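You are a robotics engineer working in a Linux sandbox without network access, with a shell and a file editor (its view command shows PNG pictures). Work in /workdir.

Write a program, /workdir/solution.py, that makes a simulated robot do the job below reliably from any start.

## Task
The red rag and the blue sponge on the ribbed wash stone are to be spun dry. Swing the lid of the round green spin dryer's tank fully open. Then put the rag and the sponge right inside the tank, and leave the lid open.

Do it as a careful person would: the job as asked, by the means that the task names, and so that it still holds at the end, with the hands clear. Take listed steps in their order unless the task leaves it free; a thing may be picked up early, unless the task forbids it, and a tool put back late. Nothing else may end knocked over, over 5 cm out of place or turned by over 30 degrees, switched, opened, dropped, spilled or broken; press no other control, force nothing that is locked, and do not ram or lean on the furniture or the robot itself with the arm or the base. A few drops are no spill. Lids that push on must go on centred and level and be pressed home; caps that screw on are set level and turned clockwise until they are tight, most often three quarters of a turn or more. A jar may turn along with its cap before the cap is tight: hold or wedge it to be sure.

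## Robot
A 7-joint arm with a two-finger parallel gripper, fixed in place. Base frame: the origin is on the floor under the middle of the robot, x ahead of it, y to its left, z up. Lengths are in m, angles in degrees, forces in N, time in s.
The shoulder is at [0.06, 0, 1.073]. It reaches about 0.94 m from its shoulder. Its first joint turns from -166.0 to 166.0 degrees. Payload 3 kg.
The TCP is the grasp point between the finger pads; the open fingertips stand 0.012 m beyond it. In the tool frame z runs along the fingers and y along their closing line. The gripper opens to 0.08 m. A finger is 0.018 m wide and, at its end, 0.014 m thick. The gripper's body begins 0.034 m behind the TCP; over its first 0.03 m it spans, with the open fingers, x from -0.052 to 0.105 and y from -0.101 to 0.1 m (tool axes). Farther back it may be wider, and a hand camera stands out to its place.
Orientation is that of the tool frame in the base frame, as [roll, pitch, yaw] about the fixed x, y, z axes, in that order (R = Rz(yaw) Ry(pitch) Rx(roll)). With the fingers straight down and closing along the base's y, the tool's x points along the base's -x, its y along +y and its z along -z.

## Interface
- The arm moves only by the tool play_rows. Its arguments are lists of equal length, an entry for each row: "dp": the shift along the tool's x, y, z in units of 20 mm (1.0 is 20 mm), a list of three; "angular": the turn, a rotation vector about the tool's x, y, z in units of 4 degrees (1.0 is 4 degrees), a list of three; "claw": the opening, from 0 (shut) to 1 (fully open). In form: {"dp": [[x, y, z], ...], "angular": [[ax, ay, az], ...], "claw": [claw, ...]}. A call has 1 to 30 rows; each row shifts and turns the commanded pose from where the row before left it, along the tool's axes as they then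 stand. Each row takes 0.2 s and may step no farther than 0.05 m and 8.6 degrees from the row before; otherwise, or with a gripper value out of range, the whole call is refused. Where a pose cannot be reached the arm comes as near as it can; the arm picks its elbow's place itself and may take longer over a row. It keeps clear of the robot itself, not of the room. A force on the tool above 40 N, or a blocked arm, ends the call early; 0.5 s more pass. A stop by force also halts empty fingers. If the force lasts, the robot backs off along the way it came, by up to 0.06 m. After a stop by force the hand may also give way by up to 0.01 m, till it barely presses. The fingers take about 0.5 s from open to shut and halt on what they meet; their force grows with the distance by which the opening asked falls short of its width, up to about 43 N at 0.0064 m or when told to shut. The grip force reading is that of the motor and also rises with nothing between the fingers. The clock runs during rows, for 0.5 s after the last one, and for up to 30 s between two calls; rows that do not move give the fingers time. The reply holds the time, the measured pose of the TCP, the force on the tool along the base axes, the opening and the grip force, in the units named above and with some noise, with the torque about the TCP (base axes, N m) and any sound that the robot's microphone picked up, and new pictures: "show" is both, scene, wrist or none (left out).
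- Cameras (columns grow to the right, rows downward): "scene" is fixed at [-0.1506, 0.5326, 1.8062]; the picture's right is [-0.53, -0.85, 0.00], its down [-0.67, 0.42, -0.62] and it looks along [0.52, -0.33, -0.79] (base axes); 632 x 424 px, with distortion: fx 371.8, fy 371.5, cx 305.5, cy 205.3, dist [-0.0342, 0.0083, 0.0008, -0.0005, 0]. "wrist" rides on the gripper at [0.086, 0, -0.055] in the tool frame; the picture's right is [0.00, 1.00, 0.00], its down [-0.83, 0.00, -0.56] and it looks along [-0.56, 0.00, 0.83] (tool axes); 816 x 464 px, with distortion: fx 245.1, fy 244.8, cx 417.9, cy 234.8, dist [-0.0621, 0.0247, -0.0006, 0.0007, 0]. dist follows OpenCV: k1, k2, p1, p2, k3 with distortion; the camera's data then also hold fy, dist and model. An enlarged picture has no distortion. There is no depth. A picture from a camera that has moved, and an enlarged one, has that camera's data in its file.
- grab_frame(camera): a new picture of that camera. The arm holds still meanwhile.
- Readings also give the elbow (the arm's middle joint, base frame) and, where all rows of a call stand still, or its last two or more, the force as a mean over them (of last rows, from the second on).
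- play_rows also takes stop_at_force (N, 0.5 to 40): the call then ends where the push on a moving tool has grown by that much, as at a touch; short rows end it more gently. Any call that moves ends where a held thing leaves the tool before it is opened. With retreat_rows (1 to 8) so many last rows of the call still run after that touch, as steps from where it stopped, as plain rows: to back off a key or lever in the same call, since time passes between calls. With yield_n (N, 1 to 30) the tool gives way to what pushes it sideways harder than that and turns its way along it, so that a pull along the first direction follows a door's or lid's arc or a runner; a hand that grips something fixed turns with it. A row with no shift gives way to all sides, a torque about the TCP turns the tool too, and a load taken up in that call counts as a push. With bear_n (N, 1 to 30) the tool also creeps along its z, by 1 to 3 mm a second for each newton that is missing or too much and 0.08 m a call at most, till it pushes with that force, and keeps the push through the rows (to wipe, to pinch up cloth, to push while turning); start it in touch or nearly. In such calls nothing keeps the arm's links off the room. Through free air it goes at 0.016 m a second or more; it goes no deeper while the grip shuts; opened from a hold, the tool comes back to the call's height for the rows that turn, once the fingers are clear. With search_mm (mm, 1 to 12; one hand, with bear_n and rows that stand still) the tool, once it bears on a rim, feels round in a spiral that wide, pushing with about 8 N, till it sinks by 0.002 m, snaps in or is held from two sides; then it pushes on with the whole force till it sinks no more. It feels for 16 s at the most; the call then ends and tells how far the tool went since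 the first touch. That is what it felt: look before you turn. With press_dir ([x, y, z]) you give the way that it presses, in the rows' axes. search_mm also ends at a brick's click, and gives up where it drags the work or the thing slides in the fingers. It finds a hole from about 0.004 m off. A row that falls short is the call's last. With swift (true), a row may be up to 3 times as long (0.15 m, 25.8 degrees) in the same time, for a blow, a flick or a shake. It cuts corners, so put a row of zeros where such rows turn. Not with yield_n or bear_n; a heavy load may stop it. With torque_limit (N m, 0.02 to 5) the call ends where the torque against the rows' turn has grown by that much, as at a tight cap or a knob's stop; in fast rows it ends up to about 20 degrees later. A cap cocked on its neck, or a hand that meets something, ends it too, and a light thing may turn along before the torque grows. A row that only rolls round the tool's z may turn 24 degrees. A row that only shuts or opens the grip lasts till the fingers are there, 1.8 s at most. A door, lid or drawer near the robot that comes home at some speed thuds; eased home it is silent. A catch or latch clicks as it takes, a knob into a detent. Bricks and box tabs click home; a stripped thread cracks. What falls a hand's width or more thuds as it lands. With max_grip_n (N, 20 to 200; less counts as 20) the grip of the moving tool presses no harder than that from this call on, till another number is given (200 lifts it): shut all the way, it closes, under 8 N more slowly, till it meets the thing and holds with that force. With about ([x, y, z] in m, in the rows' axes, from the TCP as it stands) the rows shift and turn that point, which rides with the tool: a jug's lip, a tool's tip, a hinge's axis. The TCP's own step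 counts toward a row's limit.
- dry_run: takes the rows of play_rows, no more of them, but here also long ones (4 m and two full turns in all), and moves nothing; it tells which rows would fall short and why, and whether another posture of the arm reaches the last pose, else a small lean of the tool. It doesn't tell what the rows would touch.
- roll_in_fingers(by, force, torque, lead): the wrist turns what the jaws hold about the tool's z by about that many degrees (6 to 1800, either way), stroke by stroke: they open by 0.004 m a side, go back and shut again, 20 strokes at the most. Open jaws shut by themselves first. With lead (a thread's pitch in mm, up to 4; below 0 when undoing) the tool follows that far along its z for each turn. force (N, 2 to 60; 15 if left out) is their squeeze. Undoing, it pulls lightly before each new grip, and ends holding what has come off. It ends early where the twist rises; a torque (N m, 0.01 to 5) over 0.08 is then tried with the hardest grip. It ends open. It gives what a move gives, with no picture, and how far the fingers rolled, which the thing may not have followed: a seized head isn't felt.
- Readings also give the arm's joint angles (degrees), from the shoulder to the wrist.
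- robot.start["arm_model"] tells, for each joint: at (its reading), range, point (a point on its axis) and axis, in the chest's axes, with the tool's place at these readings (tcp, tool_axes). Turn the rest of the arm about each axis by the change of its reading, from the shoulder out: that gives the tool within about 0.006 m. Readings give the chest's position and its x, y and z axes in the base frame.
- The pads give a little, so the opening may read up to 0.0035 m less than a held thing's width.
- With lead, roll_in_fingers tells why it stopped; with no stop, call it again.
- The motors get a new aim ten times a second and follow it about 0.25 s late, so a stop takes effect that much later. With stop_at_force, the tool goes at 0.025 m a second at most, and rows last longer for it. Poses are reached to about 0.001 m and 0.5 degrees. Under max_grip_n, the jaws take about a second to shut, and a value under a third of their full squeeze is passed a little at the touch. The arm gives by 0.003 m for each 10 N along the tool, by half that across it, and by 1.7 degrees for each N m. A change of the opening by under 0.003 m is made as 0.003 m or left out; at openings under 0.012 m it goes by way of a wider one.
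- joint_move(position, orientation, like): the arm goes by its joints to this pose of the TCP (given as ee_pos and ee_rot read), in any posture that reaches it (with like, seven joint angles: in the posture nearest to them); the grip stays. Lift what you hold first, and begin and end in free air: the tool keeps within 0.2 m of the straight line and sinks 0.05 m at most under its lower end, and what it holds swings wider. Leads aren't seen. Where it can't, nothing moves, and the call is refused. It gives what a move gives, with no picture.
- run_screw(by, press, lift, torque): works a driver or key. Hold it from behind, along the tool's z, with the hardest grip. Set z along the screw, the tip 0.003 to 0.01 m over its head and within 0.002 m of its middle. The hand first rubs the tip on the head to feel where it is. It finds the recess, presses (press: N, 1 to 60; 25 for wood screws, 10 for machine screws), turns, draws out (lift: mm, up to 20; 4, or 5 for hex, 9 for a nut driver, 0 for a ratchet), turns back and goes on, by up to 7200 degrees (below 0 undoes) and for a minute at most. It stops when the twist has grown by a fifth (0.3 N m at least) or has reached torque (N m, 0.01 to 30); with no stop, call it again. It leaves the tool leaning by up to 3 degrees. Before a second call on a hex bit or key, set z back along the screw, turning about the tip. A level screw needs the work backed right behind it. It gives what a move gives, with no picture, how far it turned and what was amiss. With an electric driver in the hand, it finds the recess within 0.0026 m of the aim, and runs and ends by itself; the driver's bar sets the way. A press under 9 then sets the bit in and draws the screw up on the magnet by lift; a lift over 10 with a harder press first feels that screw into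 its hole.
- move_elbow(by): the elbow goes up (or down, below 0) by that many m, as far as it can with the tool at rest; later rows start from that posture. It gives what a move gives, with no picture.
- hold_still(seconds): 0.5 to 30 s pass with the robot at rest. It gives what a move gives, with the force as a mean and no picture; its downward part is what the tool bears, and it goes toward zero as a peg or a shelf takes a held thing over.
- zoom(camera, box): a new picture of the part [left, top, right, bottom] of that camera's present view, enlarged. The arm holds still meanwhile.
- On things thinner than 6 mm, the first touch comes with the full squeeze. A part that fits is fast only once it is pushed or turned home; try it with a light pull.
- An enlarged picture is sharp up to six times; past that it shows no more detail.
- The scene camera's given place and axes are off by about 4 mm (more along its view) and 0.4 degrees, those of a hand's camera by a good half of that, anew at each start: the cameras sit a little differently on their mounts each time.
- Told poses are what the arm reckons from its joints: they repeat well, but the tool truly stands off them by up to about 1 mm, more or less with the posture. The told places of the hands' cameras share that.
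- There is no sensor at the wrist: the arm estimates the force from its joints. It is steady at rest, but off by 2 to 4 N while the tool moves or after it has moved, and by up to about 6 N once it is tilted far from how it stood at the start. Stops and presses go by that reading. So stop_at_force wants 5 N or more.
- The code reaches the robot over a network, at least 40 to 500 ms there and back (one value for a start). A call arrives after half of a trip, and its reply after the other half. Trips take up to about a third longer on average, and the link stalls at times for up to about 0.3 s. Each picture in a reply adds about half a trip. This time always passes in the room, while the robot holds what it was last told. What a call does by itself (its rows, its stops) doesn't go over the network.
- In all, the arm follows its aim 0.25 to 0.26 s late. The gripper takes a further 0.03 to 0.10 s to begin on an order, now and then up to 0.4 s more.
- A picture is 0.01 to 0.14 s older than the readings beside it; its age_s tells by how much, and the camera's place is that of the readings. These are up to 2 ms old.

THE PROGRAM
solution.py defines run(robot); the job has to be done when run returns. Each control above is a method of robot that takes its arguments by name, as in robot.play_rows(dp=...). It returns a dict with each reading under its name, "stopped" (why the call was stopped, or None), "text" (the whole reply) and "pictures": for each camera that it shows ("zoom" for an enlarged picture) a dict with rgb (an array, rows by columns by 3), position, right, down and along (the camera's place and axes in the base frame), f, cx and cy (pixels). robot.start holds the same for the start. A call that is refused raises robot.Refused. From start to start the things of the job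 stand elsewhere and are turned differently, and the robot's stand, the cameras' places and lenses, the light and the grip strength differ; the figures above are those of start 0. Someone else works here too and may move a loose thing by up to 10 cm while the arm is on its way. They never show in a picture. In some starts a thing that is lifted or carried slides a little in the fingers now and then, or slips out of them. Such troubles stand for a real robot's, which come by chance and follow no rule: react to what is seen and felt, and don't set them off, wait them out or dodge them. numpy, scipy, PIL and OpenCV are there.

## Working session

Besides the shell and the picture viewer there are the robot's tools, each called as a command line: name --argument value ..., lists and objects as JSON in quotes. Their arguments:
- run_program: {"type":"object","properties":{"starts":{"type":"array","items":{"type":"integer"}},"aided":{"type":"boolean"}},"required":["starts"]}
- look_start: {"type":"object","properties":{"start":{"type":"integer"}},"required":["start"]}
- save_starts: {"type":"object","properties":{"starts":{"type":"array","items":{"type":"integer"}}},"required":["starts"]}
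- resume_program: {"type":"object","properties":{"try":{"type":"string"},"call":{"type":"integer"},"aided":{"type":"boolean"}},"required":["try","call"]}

Start 0 reads:
clock: 0.0
ee_pos: [0.3969, 0.1121, 1.4094]
ee_rot: [180.0, -0.1, 179.9]
contact_force: [0.0, 0.0, 0.0]
ft_torque: [0.0, 0.0, 0.0]
gripper_width: 0.08
finger_force: 0.1
joint angles: [8.4, -24.9, 6.3, 92.3, 2.9, 112.5, 15.3]
elbow: [0.0009, -0.0, 1.394]
chest position: [0.0, 0.0, 1.0732]
chest axes: [[1.0, -0.0002, 0.0], [0.0002, 1.0, 0.0], [0.0, 0.0, 1.0]]
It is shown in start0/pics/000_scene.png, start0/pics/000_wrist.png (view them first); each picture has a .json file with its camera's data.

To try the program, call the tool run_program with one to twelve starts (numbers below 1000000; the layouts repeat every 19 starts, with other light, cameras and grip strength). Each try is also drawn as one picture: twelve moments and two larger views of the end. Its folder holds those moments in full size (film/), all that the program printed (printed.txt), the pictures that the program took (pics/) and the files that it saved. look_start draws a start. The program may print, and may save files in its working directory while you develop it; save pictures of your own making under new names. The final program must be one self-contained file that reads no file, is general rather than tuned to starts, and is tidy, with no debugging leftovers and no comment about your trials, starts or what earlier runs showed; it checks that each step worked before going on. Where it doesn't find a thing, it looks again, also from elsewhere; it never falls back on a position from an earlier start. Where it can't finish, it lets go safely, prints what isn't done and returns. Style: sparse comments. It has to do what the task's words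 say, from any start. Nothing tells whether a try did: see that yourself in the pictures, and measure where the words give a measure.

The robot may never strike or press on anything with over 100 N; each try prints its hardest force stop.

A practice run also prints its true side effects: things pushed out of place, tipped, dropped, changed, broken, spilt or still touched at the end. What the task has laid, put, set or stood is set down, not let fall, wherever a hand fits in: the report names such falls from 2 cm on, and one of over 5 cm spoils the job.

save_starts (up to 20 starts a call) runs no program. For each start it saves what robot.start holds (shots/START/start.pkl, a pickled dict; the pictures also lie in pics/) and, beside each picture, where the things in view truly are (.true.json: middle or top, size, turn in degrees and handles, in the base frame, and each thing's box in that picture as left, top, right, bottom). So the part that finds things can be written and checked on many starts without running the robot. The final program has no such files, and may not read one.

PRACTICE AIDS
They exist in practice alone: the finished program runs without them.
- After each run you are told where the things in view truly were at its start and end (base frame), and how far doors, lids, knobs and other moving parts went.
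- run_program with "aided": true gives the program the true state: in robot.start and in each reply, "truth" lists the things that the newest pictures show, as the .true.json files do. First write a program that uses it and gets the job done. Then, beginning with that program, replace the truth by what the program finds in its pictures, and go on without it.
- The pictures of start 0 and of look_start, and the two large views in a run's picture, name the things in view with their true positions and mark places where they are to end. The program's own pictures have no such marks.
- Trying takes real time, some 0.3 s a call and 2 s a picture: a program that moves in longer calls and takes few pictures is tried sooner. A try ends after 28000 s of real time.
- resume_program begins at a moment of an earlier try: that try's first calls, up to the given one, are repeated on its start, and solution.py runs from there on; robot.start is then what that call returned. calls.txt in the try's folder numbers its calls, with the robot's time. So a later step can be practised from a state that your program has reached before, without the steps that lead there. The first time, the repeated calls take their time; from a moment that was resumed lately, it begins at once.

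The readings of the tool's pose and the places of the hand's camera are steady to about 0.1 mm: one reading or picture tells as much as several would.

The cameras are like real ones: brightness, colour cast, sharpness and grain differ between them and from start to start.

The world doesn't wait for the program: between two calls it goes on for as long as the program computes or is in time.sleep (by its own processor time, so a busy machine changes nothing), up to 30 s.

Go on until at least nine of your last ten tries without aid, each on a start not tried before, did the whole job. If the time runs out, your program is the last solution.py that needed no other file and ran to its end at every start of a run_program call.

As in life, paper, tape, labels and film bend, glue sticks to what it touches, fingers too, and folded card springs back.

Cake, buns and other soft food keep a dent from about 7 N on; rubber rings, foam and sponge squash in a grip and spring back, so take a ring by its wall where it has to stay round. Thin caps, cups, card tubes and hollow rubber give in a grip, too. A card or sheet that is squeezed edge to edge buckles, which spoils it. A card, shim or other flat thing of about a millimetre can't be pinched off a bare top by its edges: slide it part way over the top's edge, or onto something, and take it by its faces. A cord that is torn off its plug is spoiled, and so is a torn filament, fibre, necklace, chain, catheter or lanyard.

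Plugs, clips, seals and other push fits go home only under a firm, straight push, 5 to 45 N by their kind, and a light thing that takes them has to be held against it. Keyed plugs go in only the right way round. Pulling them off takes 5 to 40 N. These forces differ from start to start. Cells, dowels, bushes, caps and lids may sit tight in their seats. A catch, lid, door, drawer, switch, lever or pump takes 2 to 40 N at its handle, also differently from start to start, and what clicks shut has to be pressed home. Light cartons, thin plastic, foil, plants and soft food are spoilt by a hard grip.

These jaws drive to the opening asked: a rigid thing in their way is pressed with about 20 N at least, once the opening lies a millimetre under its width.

```bash
cd /workdir; ls -laR . | head -50; cat start0/pics/*.json; nproc; python3 -c "import numpy, scipy, cv2, PIL; print(numpy.__version__, scipy.__version__, cv2.__version__, PIL.__version__)"; python3 --version
```

```text
.:
total 16
drwxr-xr-x  4 agent agent 4096 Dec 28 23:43 .
drwxr-xr-x 22 root  root  4096 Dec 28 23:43 ..
drwxr-xr-x  2 agent agent 4096 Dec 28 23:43 pics
drwxr-xr-x  3 agent agent 4096 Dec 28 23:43 start0

./pics:
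total 8
drwxr-xr-x 2 agent agent 4096 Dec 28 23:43 .
drwxr-xr-x 4 agent agent 4096 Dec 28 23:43 ..

./start0:
total 12
drwxr-xr-x 3 agent agent 4096 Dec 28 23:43 .
drwxr-xr-x 4 agent agent 4096 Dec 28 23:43 ..
drwxr-xr-x 2 agent agent 4096 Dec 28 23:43 pics

./start0/pics:
total 900
drwxr-xr-x 2 agent agent   4096 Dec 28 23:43 .
drwxr-xr-x 3 agent agent   4096 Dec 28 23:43 ..
-rw-r--r-- 1 agent agent    278 Jan  1  1970 000_scene.json
-rw-r--r-- 1 agent agent 350754 Jan  1  1970 000_scene.png
-rw-r--r-- 1 agent agent    274 Jan  1  1970 000_wrist.json
-rw-r--r-- 1 agent agent 549723 Jan  1  1970 000_wrist.png
{"position": [-0.1506, 0.5326, 1.8062], "right": [-0.5287, -0.8488, 0.0], "down": [-0.6683, 0.4162, -0.6166], "along": [0.5234, -0.326, -0.7873], "f": 371.8, "cx": 305.5, "cy": 205.3, "fy": 371.5, "dist": [-0.0342, 0.0083, 0.0008, -0.0005, 0], "model": "radial", "age_s": 0.083}{"position": [0.3105, 0.113, 1.4642], "right": [0.0013, 1.0, 0.0007], "down": [0.8278, -0.0014, 0.5611], "along": [0.5611, -0.0001, -0.8278], "f": 245.1, "cx": 417.9, "cy": 234.8, "fy": 244.8, "dist": [-0.0621, 0.0247, -0.0006, 0.0007, 0], "model": "radial", "age_s": 0.098}2
2.3.5 1.16.1 4.12.0 12.3.0
Python 3.13.15
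```

View /workdir/start0/pics/000_scene.png

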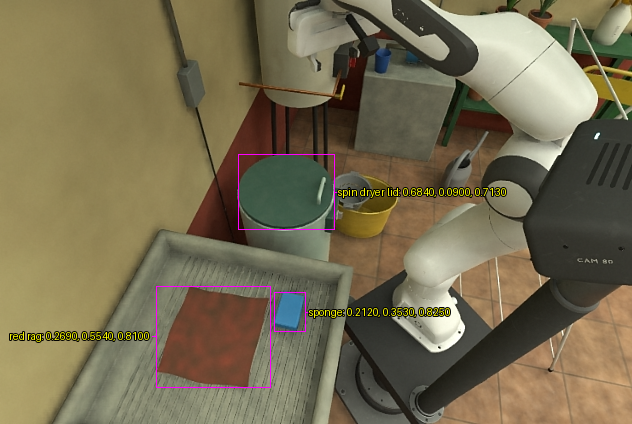

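View /workdir/start0/pics/000_wrist.png

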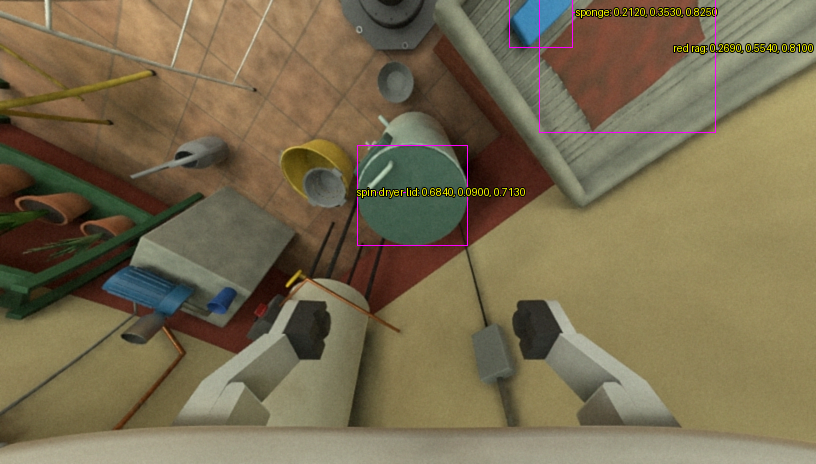

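save_starts --starts '[0,1,2,3,4,5,6,7,8,9,10,11,12,13,14,15,16,17,18]'

```text
shots/0: start.pkl, pics/000_scene.true.json, pics/000_wrist.true.json
shots/1: start.pkl, pics/000_scene.true.json, pics/000_wrist.true.json
shots/2: start.pkl, pics/000_scene.true.json, pics/000_wrist.true.json
shots/3: start.pkl, pics/000_scene.true.json, pics/000_wrist.true.json
shots/4: start.pkl, pics/000_scene.true.json, pics/000_wrist.true.json
shots/5: start.pkl, pics/000_scene.true.json, pics/000_wrist.true.json
shots/6: start.pkl, pics/000_scene.true.json, pics/000_wrist.true.json
shots/7: start.pkl, pics/000_scene.true.json, pics/000_wrist.true.json
shots/8: start.pkl, pics/000_scene.true.json, pics/000_wrist.true.json
shots/9: start.pkl, pics/000_scene.true.json, pics/000_wrist.true.json
shots/10: start.pkl, pics/000_scene.true.json, pics/000_wrist.true.json
shots/11: start.pkl, pics/000_scene.true.json, pics/000_wrist.true.json
shots/12: start.pkl, pics/000_scene.true.json, pics/000_wrist.true.json
shots/13: start.pkl, pics/000_scene.true.json, pics/000_wrist.true.json
shots/14: start.pkl, pics/000_scene.true.json, pics/000_wrist.true.json
shots/15: start.pkl, pics/000_scene.true.json, pics/000_wrist.true.json
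shots/16: start.pkl, pics/000_scene.true.json, pics/000_wrist.true.json
shots/17: start.pkl, pics/000_scene.true.json, pics/000_wrist.true.json
shots/18: start.pkl, pics/000_scene.true.json, pics/000_wrist.true.json
```

```bash
cd /workdir; ls shots/0 shots/0/pics; cat shots/0/pics/*.true.json; python3 -c "
import pickle
d=pickle.load(open('shots/0/start.pkl','rb'))
for k,v in d.items():
    if k=='pictures':
        for c,p in v.items():
            print(c,{a:(b.shape if hasattr(b,'shape') else b) for a,b in p.items()})
    else: print(k,':',v)
"
```

```text
shots/0:
pics
start.pkl

shots/0/pics:
000_scene.json
000_scene.png
000_scene.true.json
000_wrist.json
000_wrist.png
000_wrist.true.json
{"time_s": 0.0, "things": [{"name": "spin dryer lid", "centre": [0.684, 0.09, 0.713], "handles": [[0.587, -0.007, 0.757]], "moves": "turns", "axis": [-0.71, 0.71, 0.0], "pivot": [0.813, 0.219, 0.712], "now": -0.0, "shut_open": [0.0, 92.0], "box": [238, 154, 334, 229]}, {"name": "sponge", "centre": [0.212, 0.353, 0.825], "corners": [[0.202, 0.407, 0.827], [0.159, 0.364, 0.823], [0.223, 0.3, 0.827], [0.266, 0.343, 0.823]], "top_z": 0.841, "box": [274, 292, 305, 331]}, {"name": "red rag", "centre": [0.269, 0.554, 0.81], "corners": [[0.258, 0.72, 0.81], [0.101, 0.54, 0.812], [0.282, 0.379, 0.809], [0.439, 0.559, 0.811]], "top_z": 0.812, "own_corners": [[0.282, 0.379, 0.809], [0.439, 0.559, 0.811], [0.258, 0.72, 0.81], [0.101, 0.54, 0.812]], "lies_open": 1.0, "box": [156, 286, 270, 387]}]}{"time_s": 0.0, "things": [{"name": "spin dryer lid", "centre": [0.684, 0.09, 0.713], "handles": [[0.587, -0.007, 0.757]], "moves": "turns", "axis": [-0.71, 0.71, 0.0], "pivot": [0.813, 0.219, 0.712], "now": -0.0, "shut_open": [0.0, 92.0], "box": [357, 145, 467, 245]}, {"name": "sponge", "centre": [0.212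, 0.353, 0.825], "corners": [[0.202, 0.407, 0.827], [0.159, 0.364, 0.823], [0.223, 0.3, 0.827], [0.266, 0.343, 0.823]], "top_z": 0.841, "box": [509, -26, 572, 47]}, {"name": "red rag", "centre": [0.269, 0.554, 0.81], "corners": [[0.258, 0.72, 0.81], [0.101, 0.54, 0.812], [0.282, 0.379, 0.809], [0.439, 0.559, 0.811]], "top_z": 0.812, "own_corners": [[0.282, 0.379, 0.809], [0.439, 0.559, 0.811], [0.258, 0.72, 0.81], [0.101, 0.54, 0.812]], "lies_open": 1.0, "box": [539, -38, 715, 132]}]}stopped : None
text : clock: 0.0
ee_pos: [0.3969, 0.1121, 1.4094]
ee_rot: [180.0, -0.1, 179.9]
contact_force: [0.0, 0.0, 0.0]
ft_torque: [0.0, 0.0, 0.0]
gripper_width: 0.08
finger_force: 0.1
joint angles: [8.4, -24.9, 6.3, 92.3, 2.9, 112.5, 15.3]
elbow: [0.0009, -0.0, 1.394]
chest position: [0.0, 0.0, 1.0732]
chest axes: [[1.0, -0.0002, 0.0], [0.0002, 1.0, 0.0], [0.0, 0.0, 1.0]]
clock : 0.0
ee_pos : [0.3969, 0.1121, 1.4094]
ee_rot : [180.0, -0.1, 179.9]
contact_force : [0.0, 0.0, 0.0]
ft_torque : [0.0, 0.0, 0.0]
gripper_width : 0.08
finger_force : 0.1
joint angles : [8.4, -24.9, 6.3, 92.3, 2.9, 112.5, 15.3]
elbow : [0.0009, -0.0, 1.394]
chest position : [0.0, 0.0, 1.0732]
chest axes : [[1.0, -0.0002, 0.0], [0.0002, 1.0, 0.0], [0.0, 0.0, 1.0]]
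scene {'position': (3,), 'right': (3,), 'down': (3,), 'along': (3,), 'f': 371.8, 'cx': 305.5, 'cy': 205.3, 'fy': 371.5, 'dist': (5,), 'model': 'radial', 'age_s': 0.083, 'rgb': (424, 632, 3)}
wrist {'position': (3,), 'right': (3,), 'down': (3,), 'along': (3,), 'f': 245.1, 'cx': 417.9, 'cy': 234.8, 'fy': 244.8, 'dist': (5,), 'model': 'radial', 'age_s': 0.098, 'rgb': (464, 816, 3)}
arm_model : {'at': [8.36, -24.87, 6.32, 92.35, 2.89, 112.45, 15.27], 'range': [[-164.0, 164.0], [-99.0, 99.0], [-164.0, 164.0], [6.0, 174.0], [-164.0, 164.0], [-33.0, 179.0], [-209.0, 119.0]], 'point': [[0.06, 0.0, 0.0], [0.06, 0.0, 0.0], [-0.0715, -0.0193, 0.2867], [0.0008, 0.0005, 0.3212], [0.3121, 0.0893, 0.5435], [0.3121, 0.0893, 0.5435], [0.3969, 0.1124, 0.4364]], 'axis': [[0.0, 0.0, 1.0], [-0.1454, 0.9894, 0.0], [-0.4161, -0.0611, 0.9073], [-0.2433, 0.9688, -0.0463], [0.8924, 0.2423, 0.3805], [-0.2622, 0.965, 0.0004], [-0.0015, 0.0, -1.0]], 'slides': [False, False, False, False, False, False, False], 'tcp': [0.3968, 0.1124, 0.3364], 'tool_axes': [[-1.0, 0.0012, 0.0015], [0.0012, 1.0, 0.0], [-0.0015, 0.0, -1.0]]}
```

```bash
cd /workdir; mkdir -p w; python3 -c "
from PIL import Image, ImageDraw
for cam,(W,H) in (('scene',(632,424)),('wrist',(816,464))):
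  for part in range(4):
    im=Image.new('RGB',(W*2,H*3))
    for j in range(6):
        i=part*6+j
        if i>18: break
        p=Image.open(f'shots/{i}/pics/000_{cam}.png').convert('RGB')
        ImageDraw.Draw(p).text((5,5),str(i),fill=(255,255,0))
        im.paste(p,((j%2)*W,(j//2)*H))
    im.save(f'w/{cam}_{part}.png')
"
```

```text
(no output)
```

View /workdir/w/scene_0.png

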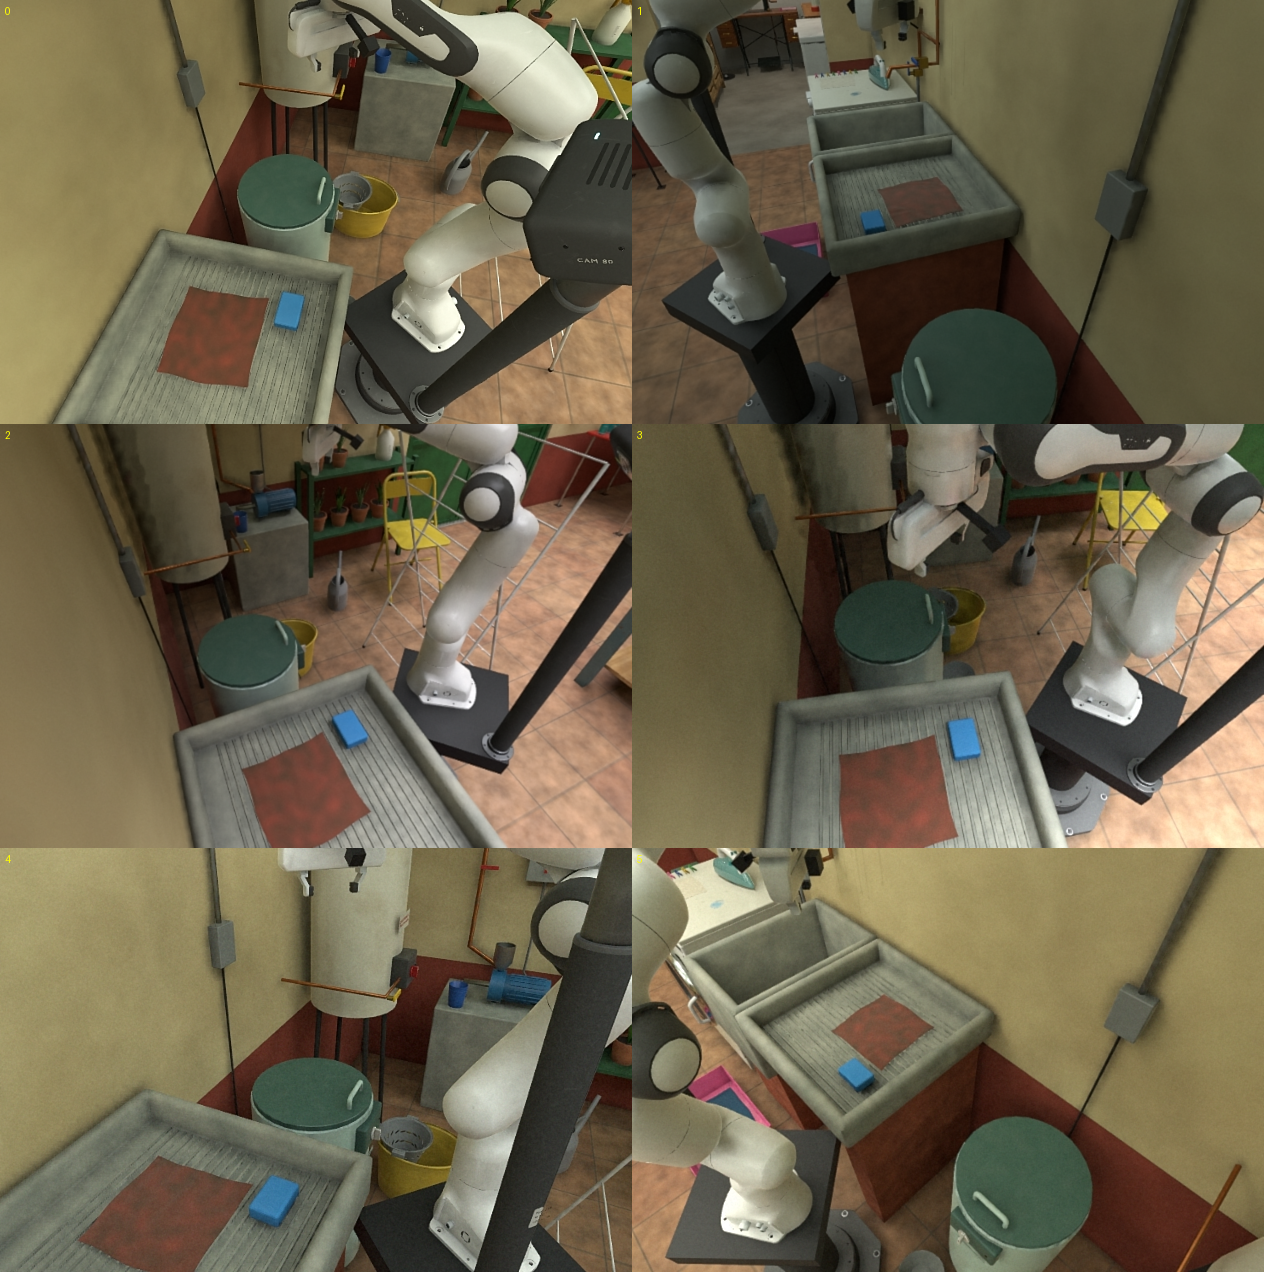

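View /workdir/w/scene_1.png

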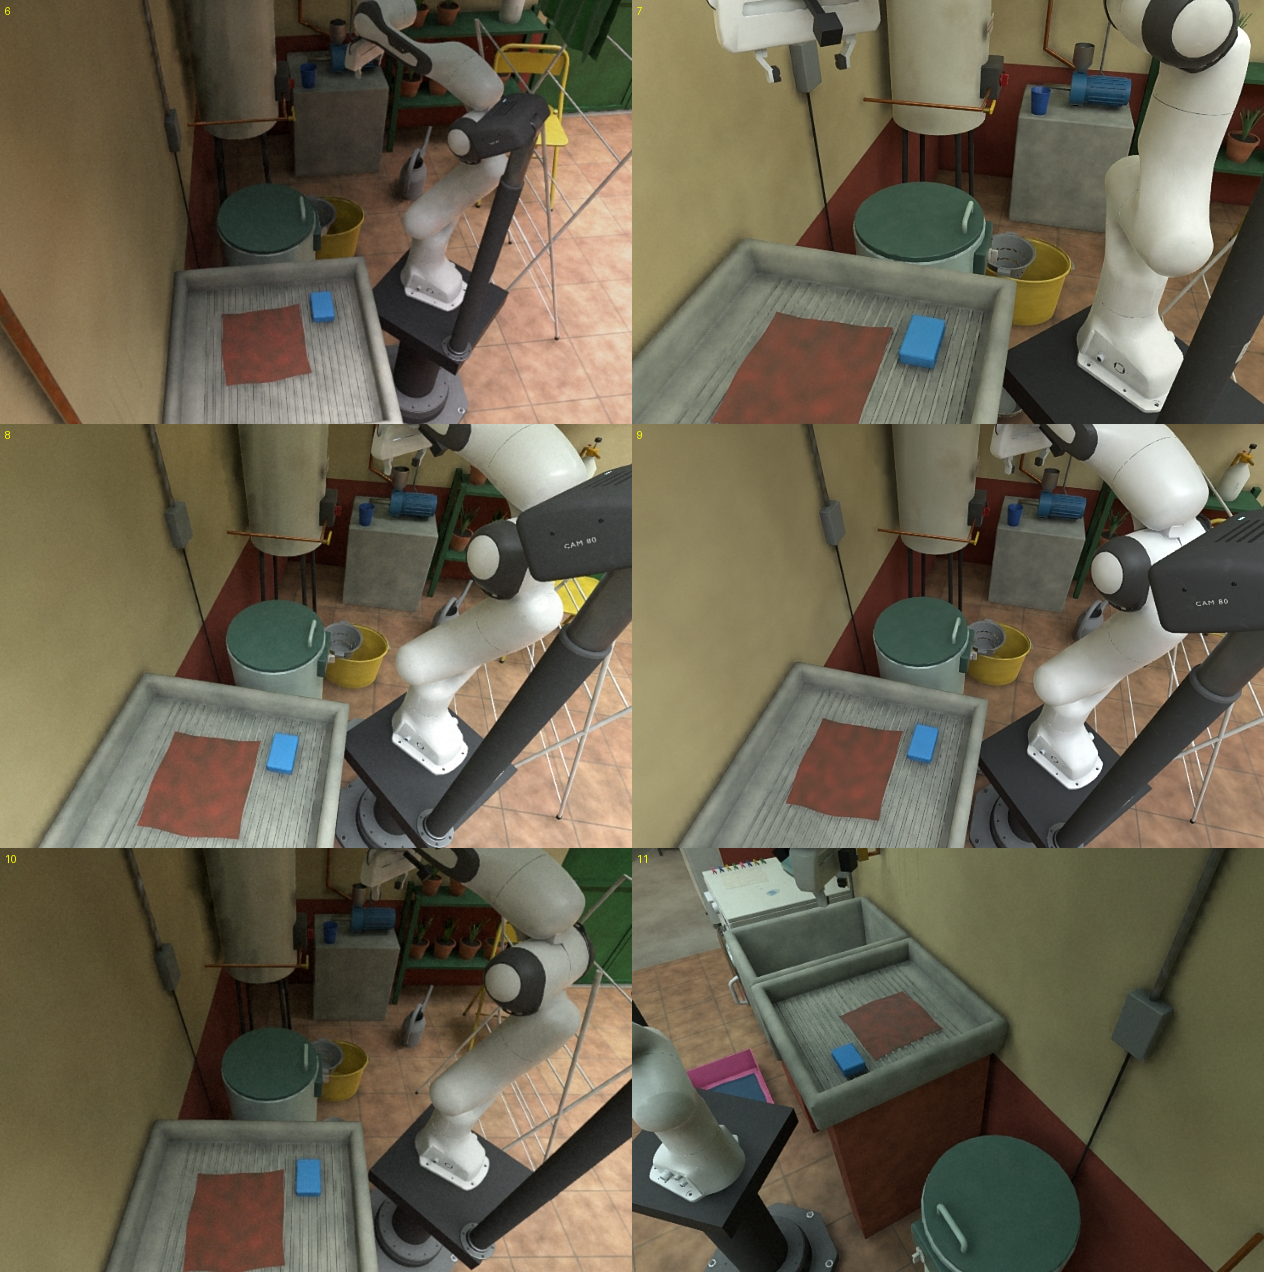

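View /workdir/w/scene_2.png

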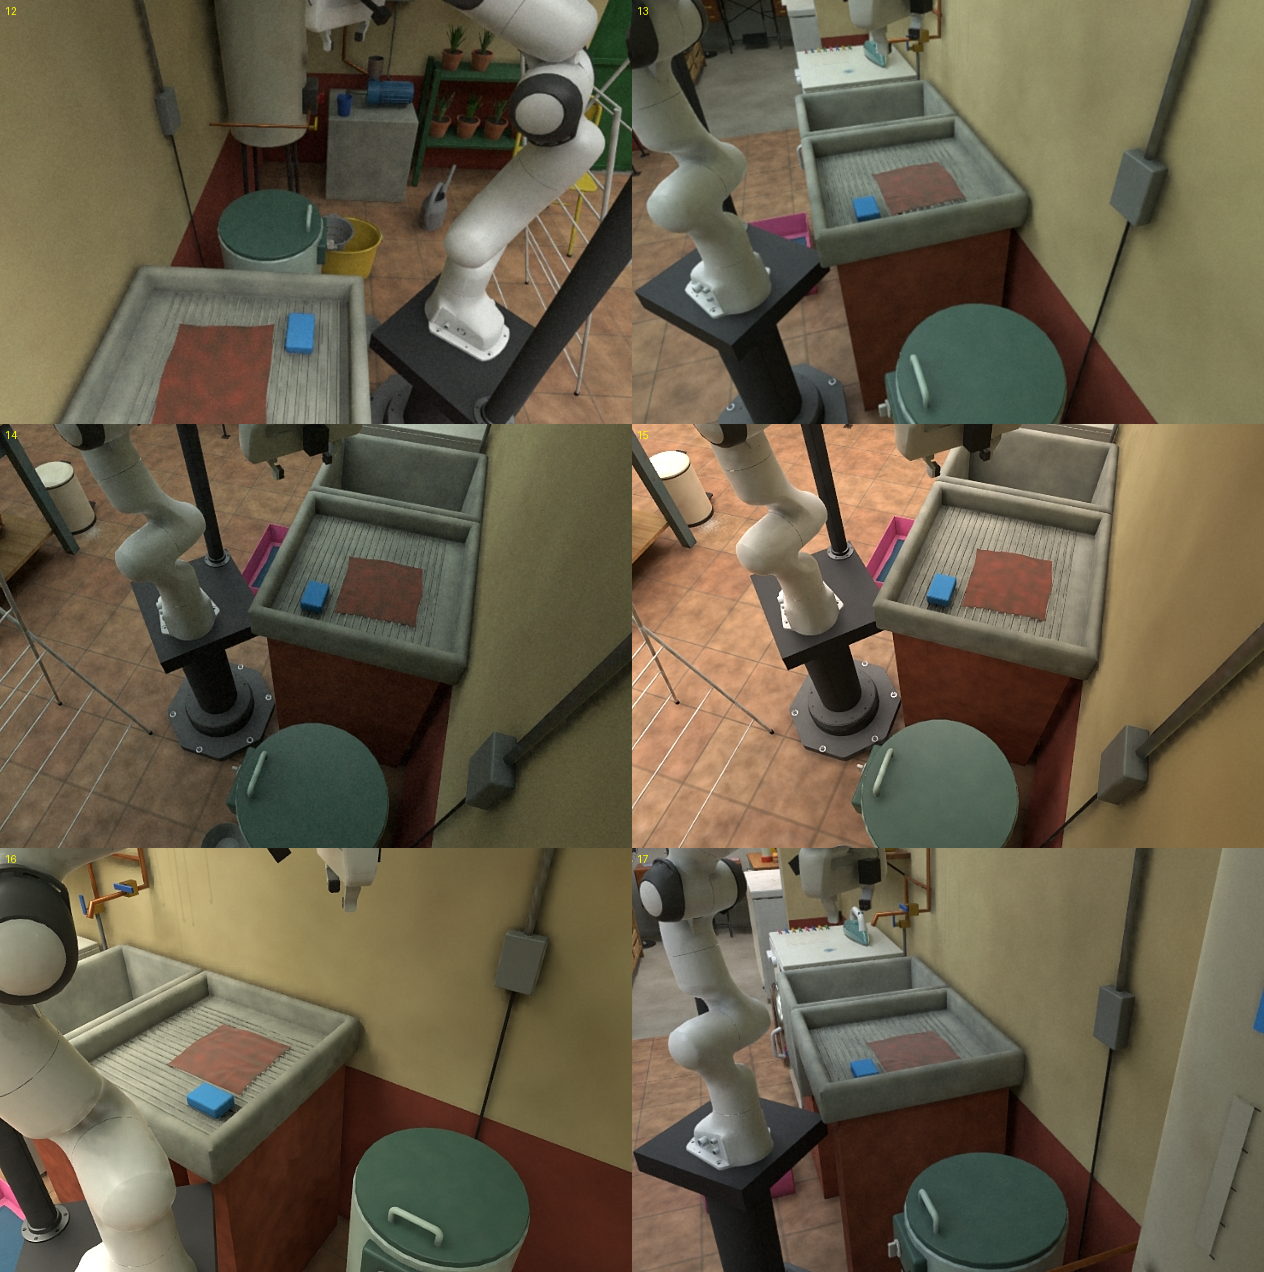

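```bash
cd /workdir; cat > w/tab.py <<'E'
import json,pickle,numpy as np
for i in range(19):
    d=pickle.load(open(f'shots/{i}/start.pkl','rb'))
    T={}
    for c in('scene','wrist'):
        for t in json.load(open(f'shots/{i}/pics/000_{c}.true.json'))['things']: T[t['name']]=t
    l=T['spin dryer lid'];s=T.get('sponge');r=T.get('red rag')
    c=np.array(l['centre']);p=np.array(l['pivot']);h=np.array(l['handles'][0])
    print(i,'lid',l['centre'],'h',l['handles'][0],'piv',l['pivot'],'ax',l['axis'],l['shut_open'],'d %.3f %.3f'%(np.linalg.norm((p-c)[:2]),np.linalg.norm((h-c)[:2])))
    cs=np.array(s['corners']);cr=np.array(r['corners'])
    print('    sp',s['centre'],s['top_z'],np.round([np.linalg.norm(cs[0]-cs[1]),np.linalg.norm(cs[1]-cs[2])],3),'rag',r['centre'],np.round([np.linalg.norm(cr[0]-cr[1]),np.linalg.norm(cr[1]-cr[2])],3),'ee',d['ee_pos'],d['ee_rot'],'sh',d['arm_model']['point'][0],d['chest position'], list(T))
E
python3 w/tab.py
```

```text
0 lid [0.684, 0.09, 0.713] h [0.587, -0.007, 0.757] piv [0.813, 0.219, 0.712] ax [-0.71, 0.71, 0.0] [0.0, 92.0] d 0.182 0.137
    sp [0.212, 0.353, 0.825] 0.841 [0.061 0.091] rag [0.269, 0.554, 0.81] [0.239 0.242] ee [0.3969, 0.1121, 1.4094] [180.0, -0.1, 179.9] sh [0.06, 0.0, 0.0] [0.0, 0.0, 1.0732] ['spin dryer lid', 'sponge', 'red rag']
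1 lid [0.684, 0.09, 0.713] h [0.587, -0.007, 0.757] piv [0.813, 0.219, 0.712] ax [-0.71, 0.71, 0.0] [0.0, 92.0] d 0.182 0.137
    sp [0.212, 0.353, 0.825] 0.841 [0.061 0.091] rag [0.268, 0.554, 0.81] [0.239 0.242] ee [0.3337, 0.3527, 1.3924] [180.0, 0.0, -180.0] sh [0.06, 0.0, 0.0] [-0.0001, -0.0001, 1.0729] ['spin dryer lid', 'sponge', 'red rag']
2 lid [0.72, 0.055, 0.713] h [0.622, -0.042, 0.757] piv [0.849, 0.184, 0.712] ax [-0.71, 0.71, 0.0] [0.0, 92.0] d 0.182 0.138
    sp [0.247, 0.318, 0.825] 0.841 [0.061 0.091] rag [0.304, 0.519, 0.81] [0.238 0.242] ee [0.4944, -0.1093, 1.3627] [-180.0, 0.0, 180.0] sh [0.06, 0.0, 0.0] [-0.0, -0.0001, 1.0731] ['spin dryer lid', 'sponge', 'red rag']
3 lid [0.72, 0.126, 0.713] h [0.622, 0.028, 0.757] piv [0.849, 0.255, 0.712] ax [-0.71, 0.71, 0.0] [0.0, 92.0] d 0.182 0.139
    sp [0.247, 0.389, 0.825] 0.841 [0.061 0.091] rag [0.304, 0.589, 0.81] [0.237 0.242] ee [0.3416, 0.3625, 1.3471] [-179.8, -0.1, 180.0] sh [0.06, 0.0, 0.0] [-0.0, -0.0001, 1.0731] ['spin dryer lid', 'sponge', 'red rag']
4 lid [0.649, 0.126, 0.713] h [0.552, 0.028, 0.757] piv [0.778, 0.254, 0.712] ax [-0.71, 0.71, 0.0] [0.0, 92.0] d 0.182 0.138
    sp [0.177, 0.389, 0.825] 0.841 [0.061 0.091] rag [0.233, 0.589, 0.81] [0.238 0.242] ee [0.3825, 0.1933, 1.3671] [180.0, -0.1, -180.0] sh [0.06, 0.0, 0.0] [0.0001, -0.0001, 1.073] ['spin dryer lid', 'sponge', 'red rag']
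5 lid [0.684, 0.09, 0.713] h [0.587, -0.007, 0.757] piv [0.813, 0.219, 0.712] ax [-0.71, 0.71, 0.0] [0.0, 92.0] d 0.182 0.137
    sp [0.212, 0.353, 0.825] 0.841 [0.061 0.091] rag [0.269, 0.554, 0.81] [0.239 0.242] ee [0.183, 0.3829, 1.3758] [180.0, 0.0, -180.0] sh [0.06, 0.0, 0.0] [0.0001, 0.0002, 1.0731] ['spin dryer lid', 'sponge', 'red rag']
6 lid [0.684, 0.09, 0.713] h [0.587, -0.007, 0.757] piv [0.813, 0.219, 0.712] ax [-0.71, 0.71, 0.0] [0.0, 92.0] d 0.182 0.137
    sp [0.212, 0.353, 0.825] 0.841 [0.061 0.091] rag [0.268, 0.554, 0.81] [0.239 0.242] ee [0.407, -0.1056, 1.3663] [180.0, 0.0, 180.0] sh [0.06, 0.0, 0.0] [-0.0001, 0.0, 1.0729] ['spin dryer lid', 'sponge', 'red rag']
7 lid [0.684, 0.09, 0.713] h [0.587, -0.007, 0.757] piv [0.813, 0.219, 0.712] ax [-0.71, 0.71, 0.0] [0.0, 92.0] d 0.182 0.137
    sp [0.212, 0.353, 0.825] 0.841 [0.061 0.091] rag [0.268, 0.554, 0.81] [0.239 0.242] ee [0.312, 0.456, 1.3246] [180.0, 0.0, -180.0] sh [0.06, 0.0, 0.0] [0.0001, -0.0001, 1.0729] ['spin dryer lid', 'sponge', 'red rag']
8 lid [0.649, 0.126, 0.713] h [0.552, 0.028, 0.757] piv [0.778, 0.255, 0.712] ax [-0.71, 0.71, 0.0] [0.0, 92.0] d 0.182 0.138
    sp [0.177, 0.389, 0.825] 0.841 [0.061 0.091] rag [0.233, 0.589, 0.81] [0.238 0.242] ee [0.4037, -0.1317, 1.3631] [179.9, -0.2, 179.9] sh [0.06, 0.0, 0.0] [-0.0001, -0.0002, 1.0731] ['spin dryer lid', 'sponge', 'red rag']
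9 lid [0.684, 0.09, 0.713] h [0.587, -0.007, 0.757] piv [0.813, 0.219, 0.712] ax [-0.71, 0.71, 0.0] [0.0, 92.0] d 0.182 0.137
    sp [0.212, 0.353, 0.825] 0.841 [0.061 0.091] rag [0.268, 0.554, 0.81] [0.239 0.242] ee [0.4449, -0.082, 1.4001] [-180.0, 0.0, -180.0] sh [0.06, 0.0, 0.0] [-0.0002, 0.0, 1.0731] ['spin dryer lid', 'sponge', 'red rag']
10 lid [0.72, 0.126, 0.713] h [0.622, 0.028, 0.757] piv [0.849, 0.255, 0.712] ax [-0.71, 0.71, 0.0] [0.0, 92.0] d 0.182 0.139
    sp [0.247, 0.389, 0.825] 0.841 [0.061 0.091] rag [0.304, 0.589, 0.81] [0.237 0.242] ee [0.4724, -0.1155, 1.3826] [-179.9, 0.0, 179.9] sh [0.06, 0.0, 0.0] [0.0001, -0.0002, 1.0729] ['spin dryer lid', 'sponge', 'red rag']
11 lid [0.755, 0.09, 0.713] h [0.658, -0.007, 0.757] piv [0.884, 0.219, 0.712] ax [-0.71, 0.71, 0.0] [0.0, 92.0] d 0.182 0.137
    sp [0.283, 0.353, 0.825] 0.841 [0.061 0.091] rag [0.339, 0.554, 0.81] [0.239 0.241] ee [0.3245, 0.3515, 1.3153] [-179.9, -0.1, 180.0] sh [0.06, 0.0, 0.0] [-0.0001, -0.0, 1.0729] ['spin dryer lid', 'sponge', 'red rag']
12 lid [0.72, 0.126, 0.713] h [0.622, 0.028, 0.757] piv [0.849, 0.255, 0.712] ax [-0.71, 0.71, 0.0] [0.0, 92.0] d 0.182 0.139
    sp [0.247, 0.389, 0.825] 0.841 [0.061 0.091] rag [0.304, 0.589, 0.81] [0.237 0.242] ee [0.436, 0.0947, 1.4079] [180.0, 0.0, -180.0] sh [0.06, 0.0, 0.0] [0.0001, 0.0, 1.0731] ['spin dryer lid', 'sponge', 'red rag']
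13 lid [0.684, 0.09, 0.713] h [0.587, -0.007, 0.757] piv [0.813, 0.219, 0.712] ax [-0.71, 0.71, 0.0] [0.0, 92.0] d 0.182 0.137
    sp [0.212, 0.353, 0.825] 0.841 [0.061 0.091] rag [0.268, 0.554, 0.81] [0.239 0.242] ee [0.4781, 0.1598, 1.3852] [180.0, 0.0, -179.9] sh [0.06, 0.0, 0.0] [0.0001, 0.0001, 1.073] ['spin dryer lid', 'sponge', 'red rag']
14 lid [0.684, 0.09, 0.713] h [0.587, -0.007, 0.757] piv [0.813, 0.219, 0.712] ax [-0.71, 0.71, 0.0] [0.0, 92.0] d 0.182 0.137
    sp [0.212, 0.353, 0.825] 0.841 [0.061 0.091] rag [0.269, 0.554, 0.81] [0.239 0.242] ee [0.3708, 0.2387, 1.3901] [-180.0, 0.0, 180.0] sh [0.06, 0.0, 0.0] [-0.0, 0.0, 1.0729] ['spin dryer lid', 'sponge', 'red rag']
15 lid [0.684, 0.09, 0.713] h [0.587, -0.007, 0.757] piv [0.813, 0.219, 0.712] ax [-0.71, 0.71, 0.0] [0.0, 92.0] d 0.182 0.137
    sp [0.212, 0.353, 0.825] 0.841 [0.061 0.091] rag [0.269, 0.554, 0.81] [0.239 0.242] ee [0.4233, 0.2633, 1.3963] [-179.9, 0.1, -180.0] sh [0.06, 0.0, 0.0] [0.0002, -0.0001, 1.0729] ['spin dryer lid', 'sponge', 'red rag']
16 lid [0.649, 0.126, 0.713] h [0.552, 0.028, 0.757] piv [0.778, 0.254, 0.712] ax [-0.71, 0.71, 0.0] [0.0, 92.0] d 0.182 0.138
    sp [0.177, 0.389, 0.825] 0.841 [0.061 0.091] rag [0.233, 0.589, 0.81] [0.238 0.242] ee [0.4216, 0.1934, 1.3487] [-180.0, 0.0, 180.0] sh [0.06, 0.0, 0.0] [-0.0001, 0.0001, 1.073] ['spin dryer lid', 'sponge', 'red rag']
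17 lid [0.684, 0.09, 0.713] h [0.587, -0.007, 0.757] piv [0.813, 0.219, 0.712] ax [-0.71, 0.71, 0.0] [0.0, 92.0] d 0.182 0.137
    sp [0.212, 0.353, 0.825] 0.841 [0.061 0.091] rag [0.268, 0.554, 0.81] [0.239 0.242] ee [0.4807, -0.0692, 1.4075] [179.9, -0.1, 180.0] sh [0.06, 0.0, 0.0] [0.0, -0.0, 1.073] ['spin dryer lid', 'sponge', 'red rag']
18 lid [0.684, 0.09, 0.713] h [0.587, -0.007, 0.757] piv [0.813, 0.219, 0.712] ax [-0.71, 0.71, 0.0] [0.0, 92.0] d 0.182 0.137
    sp [0.212, 0.353, 0.825] 0.841 [0.061 0.091] rag [0.268, 0.554, 0.81] [0.239 0.242] ee [0.2329, 0.3695, 1.3296] [180.0, 0.0, 180.0] sh [0.06, 0.0, 0.0] [-0.0001, 0.0001, 1.0731] ['spin dryer lid', 'sponge', 'red rag']
```

View /workdir/w/wrist_0.png

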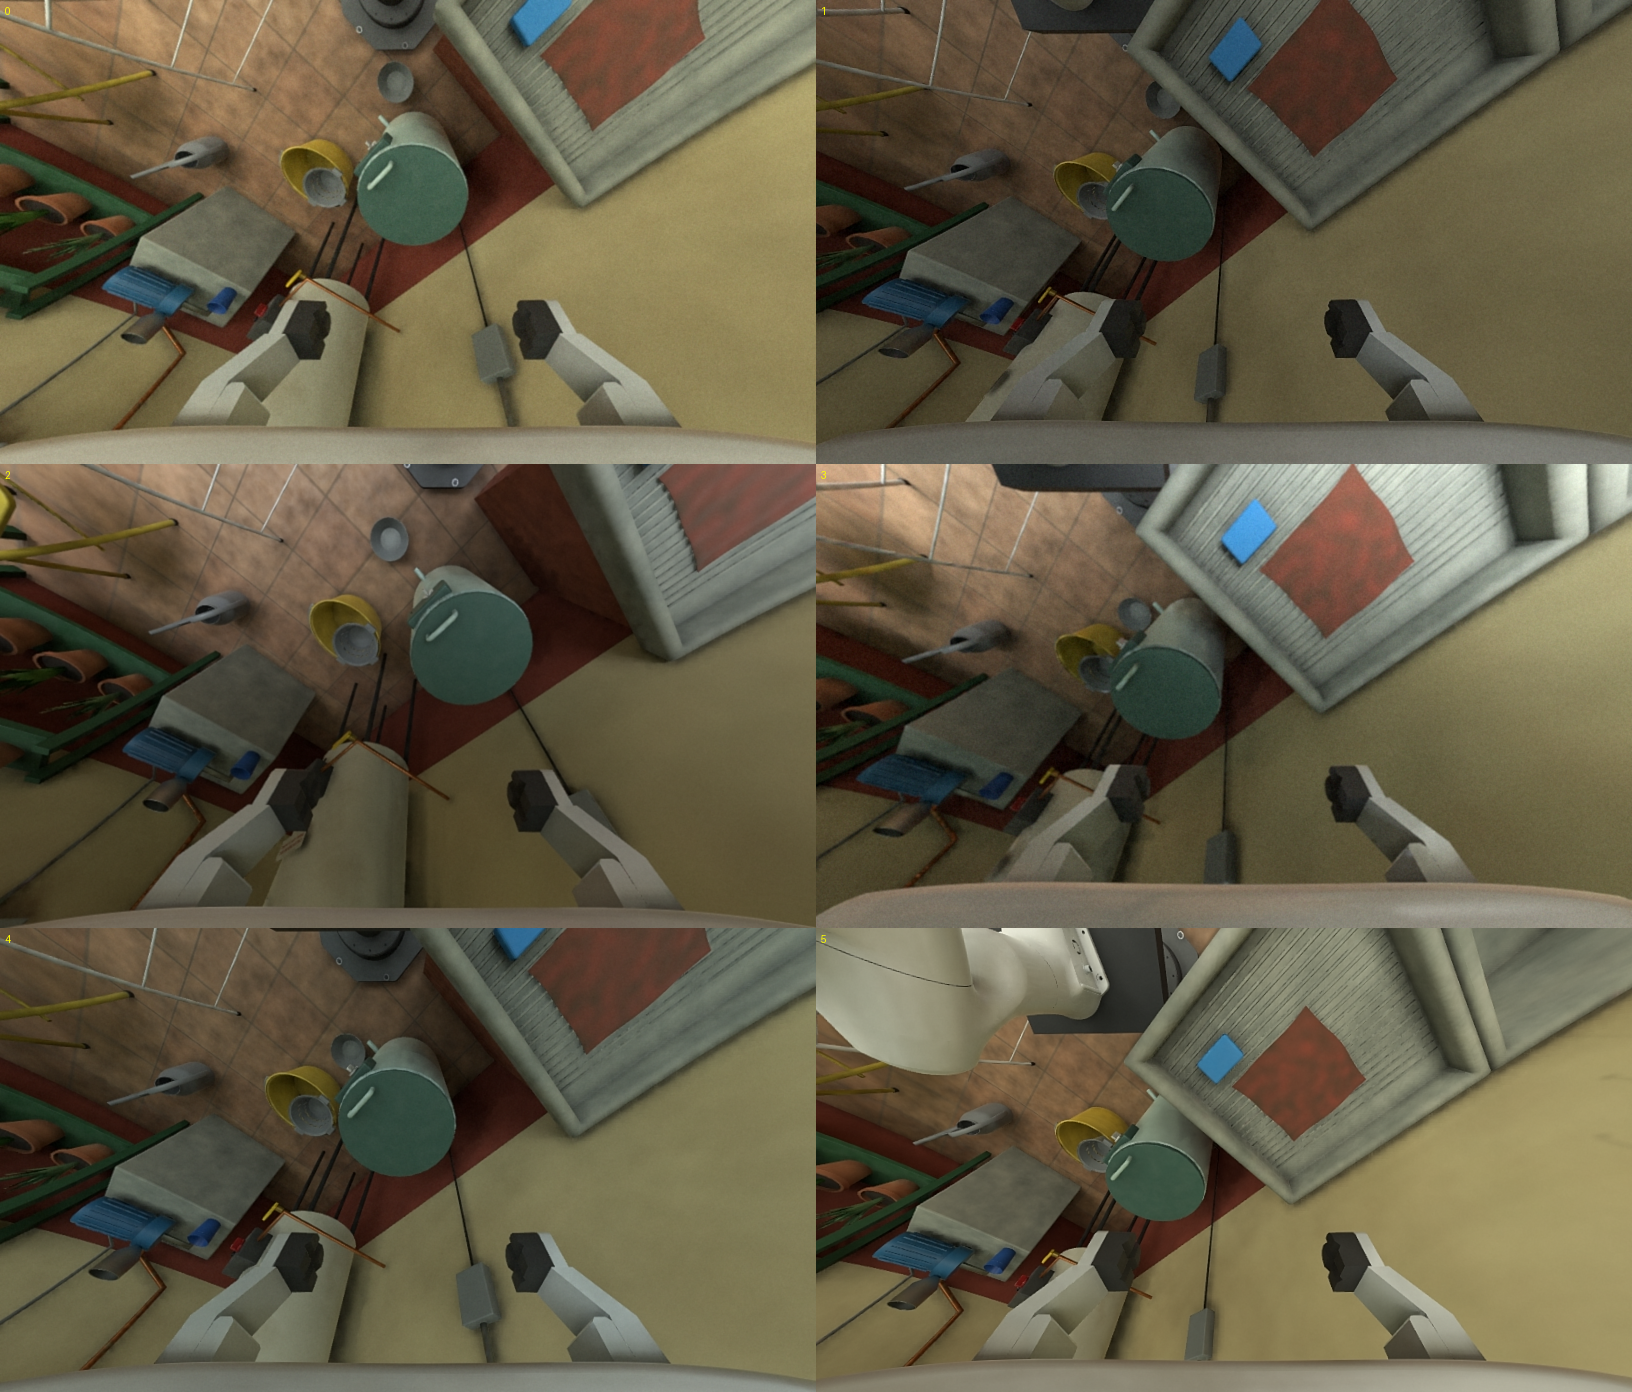

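```bash
cd /workdir; python3 -c "
import pickle,numpy as np
for i in range(19):
    d=pickle.load(open(f'shots/{i}/start.pkl','rb'))
    s=d['pictures']['scene'];w=d['pictures']['wrist']
    print(i,s['position'],s['f'],s['rgb'].shape,'|',np.round(np.array(w['position'])-d['ee_pos'],4),w['along'],w['f'],w['cx'],w['cy'],w['rgb'].shape,w['dist'],w['model'],d['joint angles'])
"
```

```text
0 [-0.1506  0.5326  1.8062] 371.8 (424, 632, 3) | [-0.0864  0.0009  0.0548] [ 5.611e-01 -1.000e-04 -8.278e-01] 245.1 417.9 234.8 (464, 816, 3) [-0.0621  0.0247 -0.0006  0.0007  0.    ] radial [8.4, -24.9, 6.3, 92.3, 2.9, 112.5, 15.3]
1 [ 0.8552 -0.4518  1.6008] 397.3 (424, 632, 3) | [-0.0856  0.001   0.0546] [ 5.631e-01  1.000e-04 -8.264e-01] 245.1 417.9 234.8 (464, 816, 3) [-0.0621  0.0247 -0.0006  0.0007  0.    ] radial [48.1, -11.0, 3.3, 82.4, 0.7, 108.6, 51.6]
2 [0.162  0.8483 1.7155] 362.2 (424, 632, 3) | [-0.0871  0.0001  0.0548] [ 0.5619  0.001  -0.8272] 245.1 417.9 234.8 (464, 816, 3) [-0.0621  0.0247 -0.0006  0.0007  0.    ] radial [-10.3, -13.7, -3.1, 90.1, -0.7, 103.5, -13.5]
3 [0.0607 0.7644 1.746 ] 398.2 (424, 632, 3) | [-0.0862 -0.001   0.0547] [ 0.5613 -0.0027 -0.8277] 245.1 417.9 234.8 (464, 816, 3) [-0.0621  0.0247 -0.0006  0.0007  0.    ] radial [49.4, -12.7, 2.3, 91.6, 0.5, 101.3, 51.7]
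4 [-0.4306  0.5467  1.5296] 456.6 (424, 632, 3) | [-0.0843  0.      0.0548] [ 5.633e-01 -7.000e-04 -8.263e-01] 245.1 417.9 234.8 (464, 816, 3) [-0.0621  0.0247 -0.0006  0.0007  0.    ] radial [19.5, -25.7, 7.6, 100.1, 3.4, 105.4, 27.2]
5 [ 0.4581 -0.3691  1.7856] 408.5 (424, 632, 3) | [-0.0865  0.0015  0.0547] [ 5.636e-01 -5.000e-04 -8.261e-01] 245.1 417.9 234.8 (464, 816, 3) [-0.0621  0.0247 -0.0006  0.0007  0.    ] radial [66.6, -20.4, 4.0, 94.4, 1.4, 105.9, 70.8]
6 [-0.397   1.1797  2.231 ] 564.5 (424, 632, 3) | [-0.0852  0.0014  0.0547] [ 5.626e-01 -2.000e-04 -8.268e-01] 245.1 417.9 234.8 (464, 816, 3) [-0.0621  0.0247 -0.0006  0.0007  0.    ] radial [-5.4, -27.9, -7.4, 102.1, -3.6, 105.6, -12.9]
7 [-0.3156  0.6376  1.5324] 487.7 (424, 632, 3) | [-0.0846 -0.0011  0.0548] [ 5.627e-01  7.000e-04 -8.267e-01] 245.1 417.9 234.8 (464, 816, 3) [-0.0621  0.0247 -0.0006  0.0007  0.    ] radial [59.7, -3.1, 1.3, 84.5, 0.1, 98.6, 61.0]
8 [-0.2126  0.5959  1.7179] 366.7 (424, 632, 3) | [-0.0868 -0.0001  0.0548] [ 0.5588  0.001  -0.8293] 245.1 417.9 234.8 (464, 816, 3) [-0.0621  0.0247 -0.0006  0.0007  0.    ] radial [-11.5, -27.1, -6.2, 102.0, -2.9, 105.2, -17.7]
9 [-0.2027  0.5663  1.7487] 365.4 (424, 632, 3) | [-0.0869  0.0008  0.0546] [ 5.617e-01 -6.000e-04 -8.274e-01] 245.1 417.9 234.8 (464, 816, 3) [-0.0621  0.0247 -0.0006  0.0007  0.    ] radial [-6.5, -19.5, -3.9, 89.4, -1.4, 110.0, -10.6]
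10 [-0.0461  0.6925  1.7638] 362.5 (424, 632, 3) | [-0.0867 -0.0008  0.0545] [ 0.5632 -0.002  -0.8263] 245.1 417.9 234.8 (464, 816, 3) [-0.0621  0.0247 -0.0006  0.0007  0.    ] radial [-11.9, -15.3, -2.8, 88.5, -0.8, 106.7, -14.8]
11 [ 0.7103 -0.4051  1.6674] 424.5 (424, 632, 3) | [-0.0839  0.0007  0.055 ] [ 5.608e-01 -8.000e-04 -8.280e-01] 245.1 417.9 234.8 (464, 816, 3) [-0.0621  0.0247 -0.0006  0.0007  0.    ] radial [50.3, -18.2, 2.1, 102.0, 0.7, 96.3, 52.4]
12 [-0.1755  0.7395  1.6738] 397.8 (424, 632, 3) | [-0.0864  0.0013  0.0547] [ 5.614e-01  1.000e-04 -8.276e-01] 245.1 417.9 234.8 (464, 816, 3) [-0.0621  0.0247 -0.0006  0.0007  0.    ] radial [7.3, -19.6, 4.8, 88.1, 1.7, 111.4, 12.4]
13 [ 0.8638 -0.4611  1.577 ] 436.1 (424, 632, 3) | [-0.0867 -0.0005  0.0548] [ 0.5602  0.002  -0.8283] 245.1 417.9 234.8 (464, 816, 3) [-0.0621  0.0247 -0.0006  0.0007  0.    ] radial [18.6, -11.5, 1.9, 84.2, 0.4, 107.4, 20.5]
14 [ 0.9393 -0.0517  1.7973] 428.3 (424, 632, 3) | [-0.0847  0.0004  0.0547] [ 0.5631 -0.0009 -0.8264] 245.1 417.9 234.8 (464, 816, 3) [-0.0621  0.0247 -0.0006  0.0007  0.    ] radial [28.7, -20.9, 6.1, 92.3, 2.3, 108.4, 35.2]
15 [ 0.9446 -0.0589  1.797 ] 441.5 (424, 632, 3) | [-0.0845 -0.0005  0.0546] [ 5.647e-01  1.000e-04 -8.253e-01] 245.1 417.9 234.8 (464, 816, 3) [-0.0621  0.0247 -0.0006  0.0007  0.    ] radial [31.9, -10.2, 3.4, 81.0, 0.5, 109.2, 35.3]
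16 [ 0.2316 -0.5307  1.5667] 495.0 (424, 632, 3) | [-0.0844 -0.0002  0.0543] [ 5.622e-01  6.000e-04 -8.269e-01] 245.1 417.9 234.8 (464, 816, 3) [-0.0621  0.0247 -0.0006  0.0007  0.    ] radial [23.3, -21.3, 3.5, 99.6, 1.3, 101.6, 26.9]
17 [ 0.9948 -0.8586  1.6148] 564.5 (424, 632, 3) | [-0.0846  0.      0.0548] [ 5.611e-01  5.000e-04 -8.277e-01] 245.1 417.9 234.8 (464, 816, 3) [-0.0621  0.0247 -0.0006  0.0007  0.    ] radial [-4.9, -12.9, -3.5, 81.8, -0.8, 111.2, -8.6]
18 [-0.2342  0.9612  1.9005] 547.4 (424, 632, 3) | [-0.0871 -0.0005  0.0547] [ 5.624e-01  4.000e-04 -8.269e-01] 245.1 417.9 234.8 (464, 816, 3) [-0.0621  0.0247 -0.0006  0.0007  0.    ] radial [58.6, -23.0, 4.6, 104.0, 1.8, 98.9, 63.1]
```

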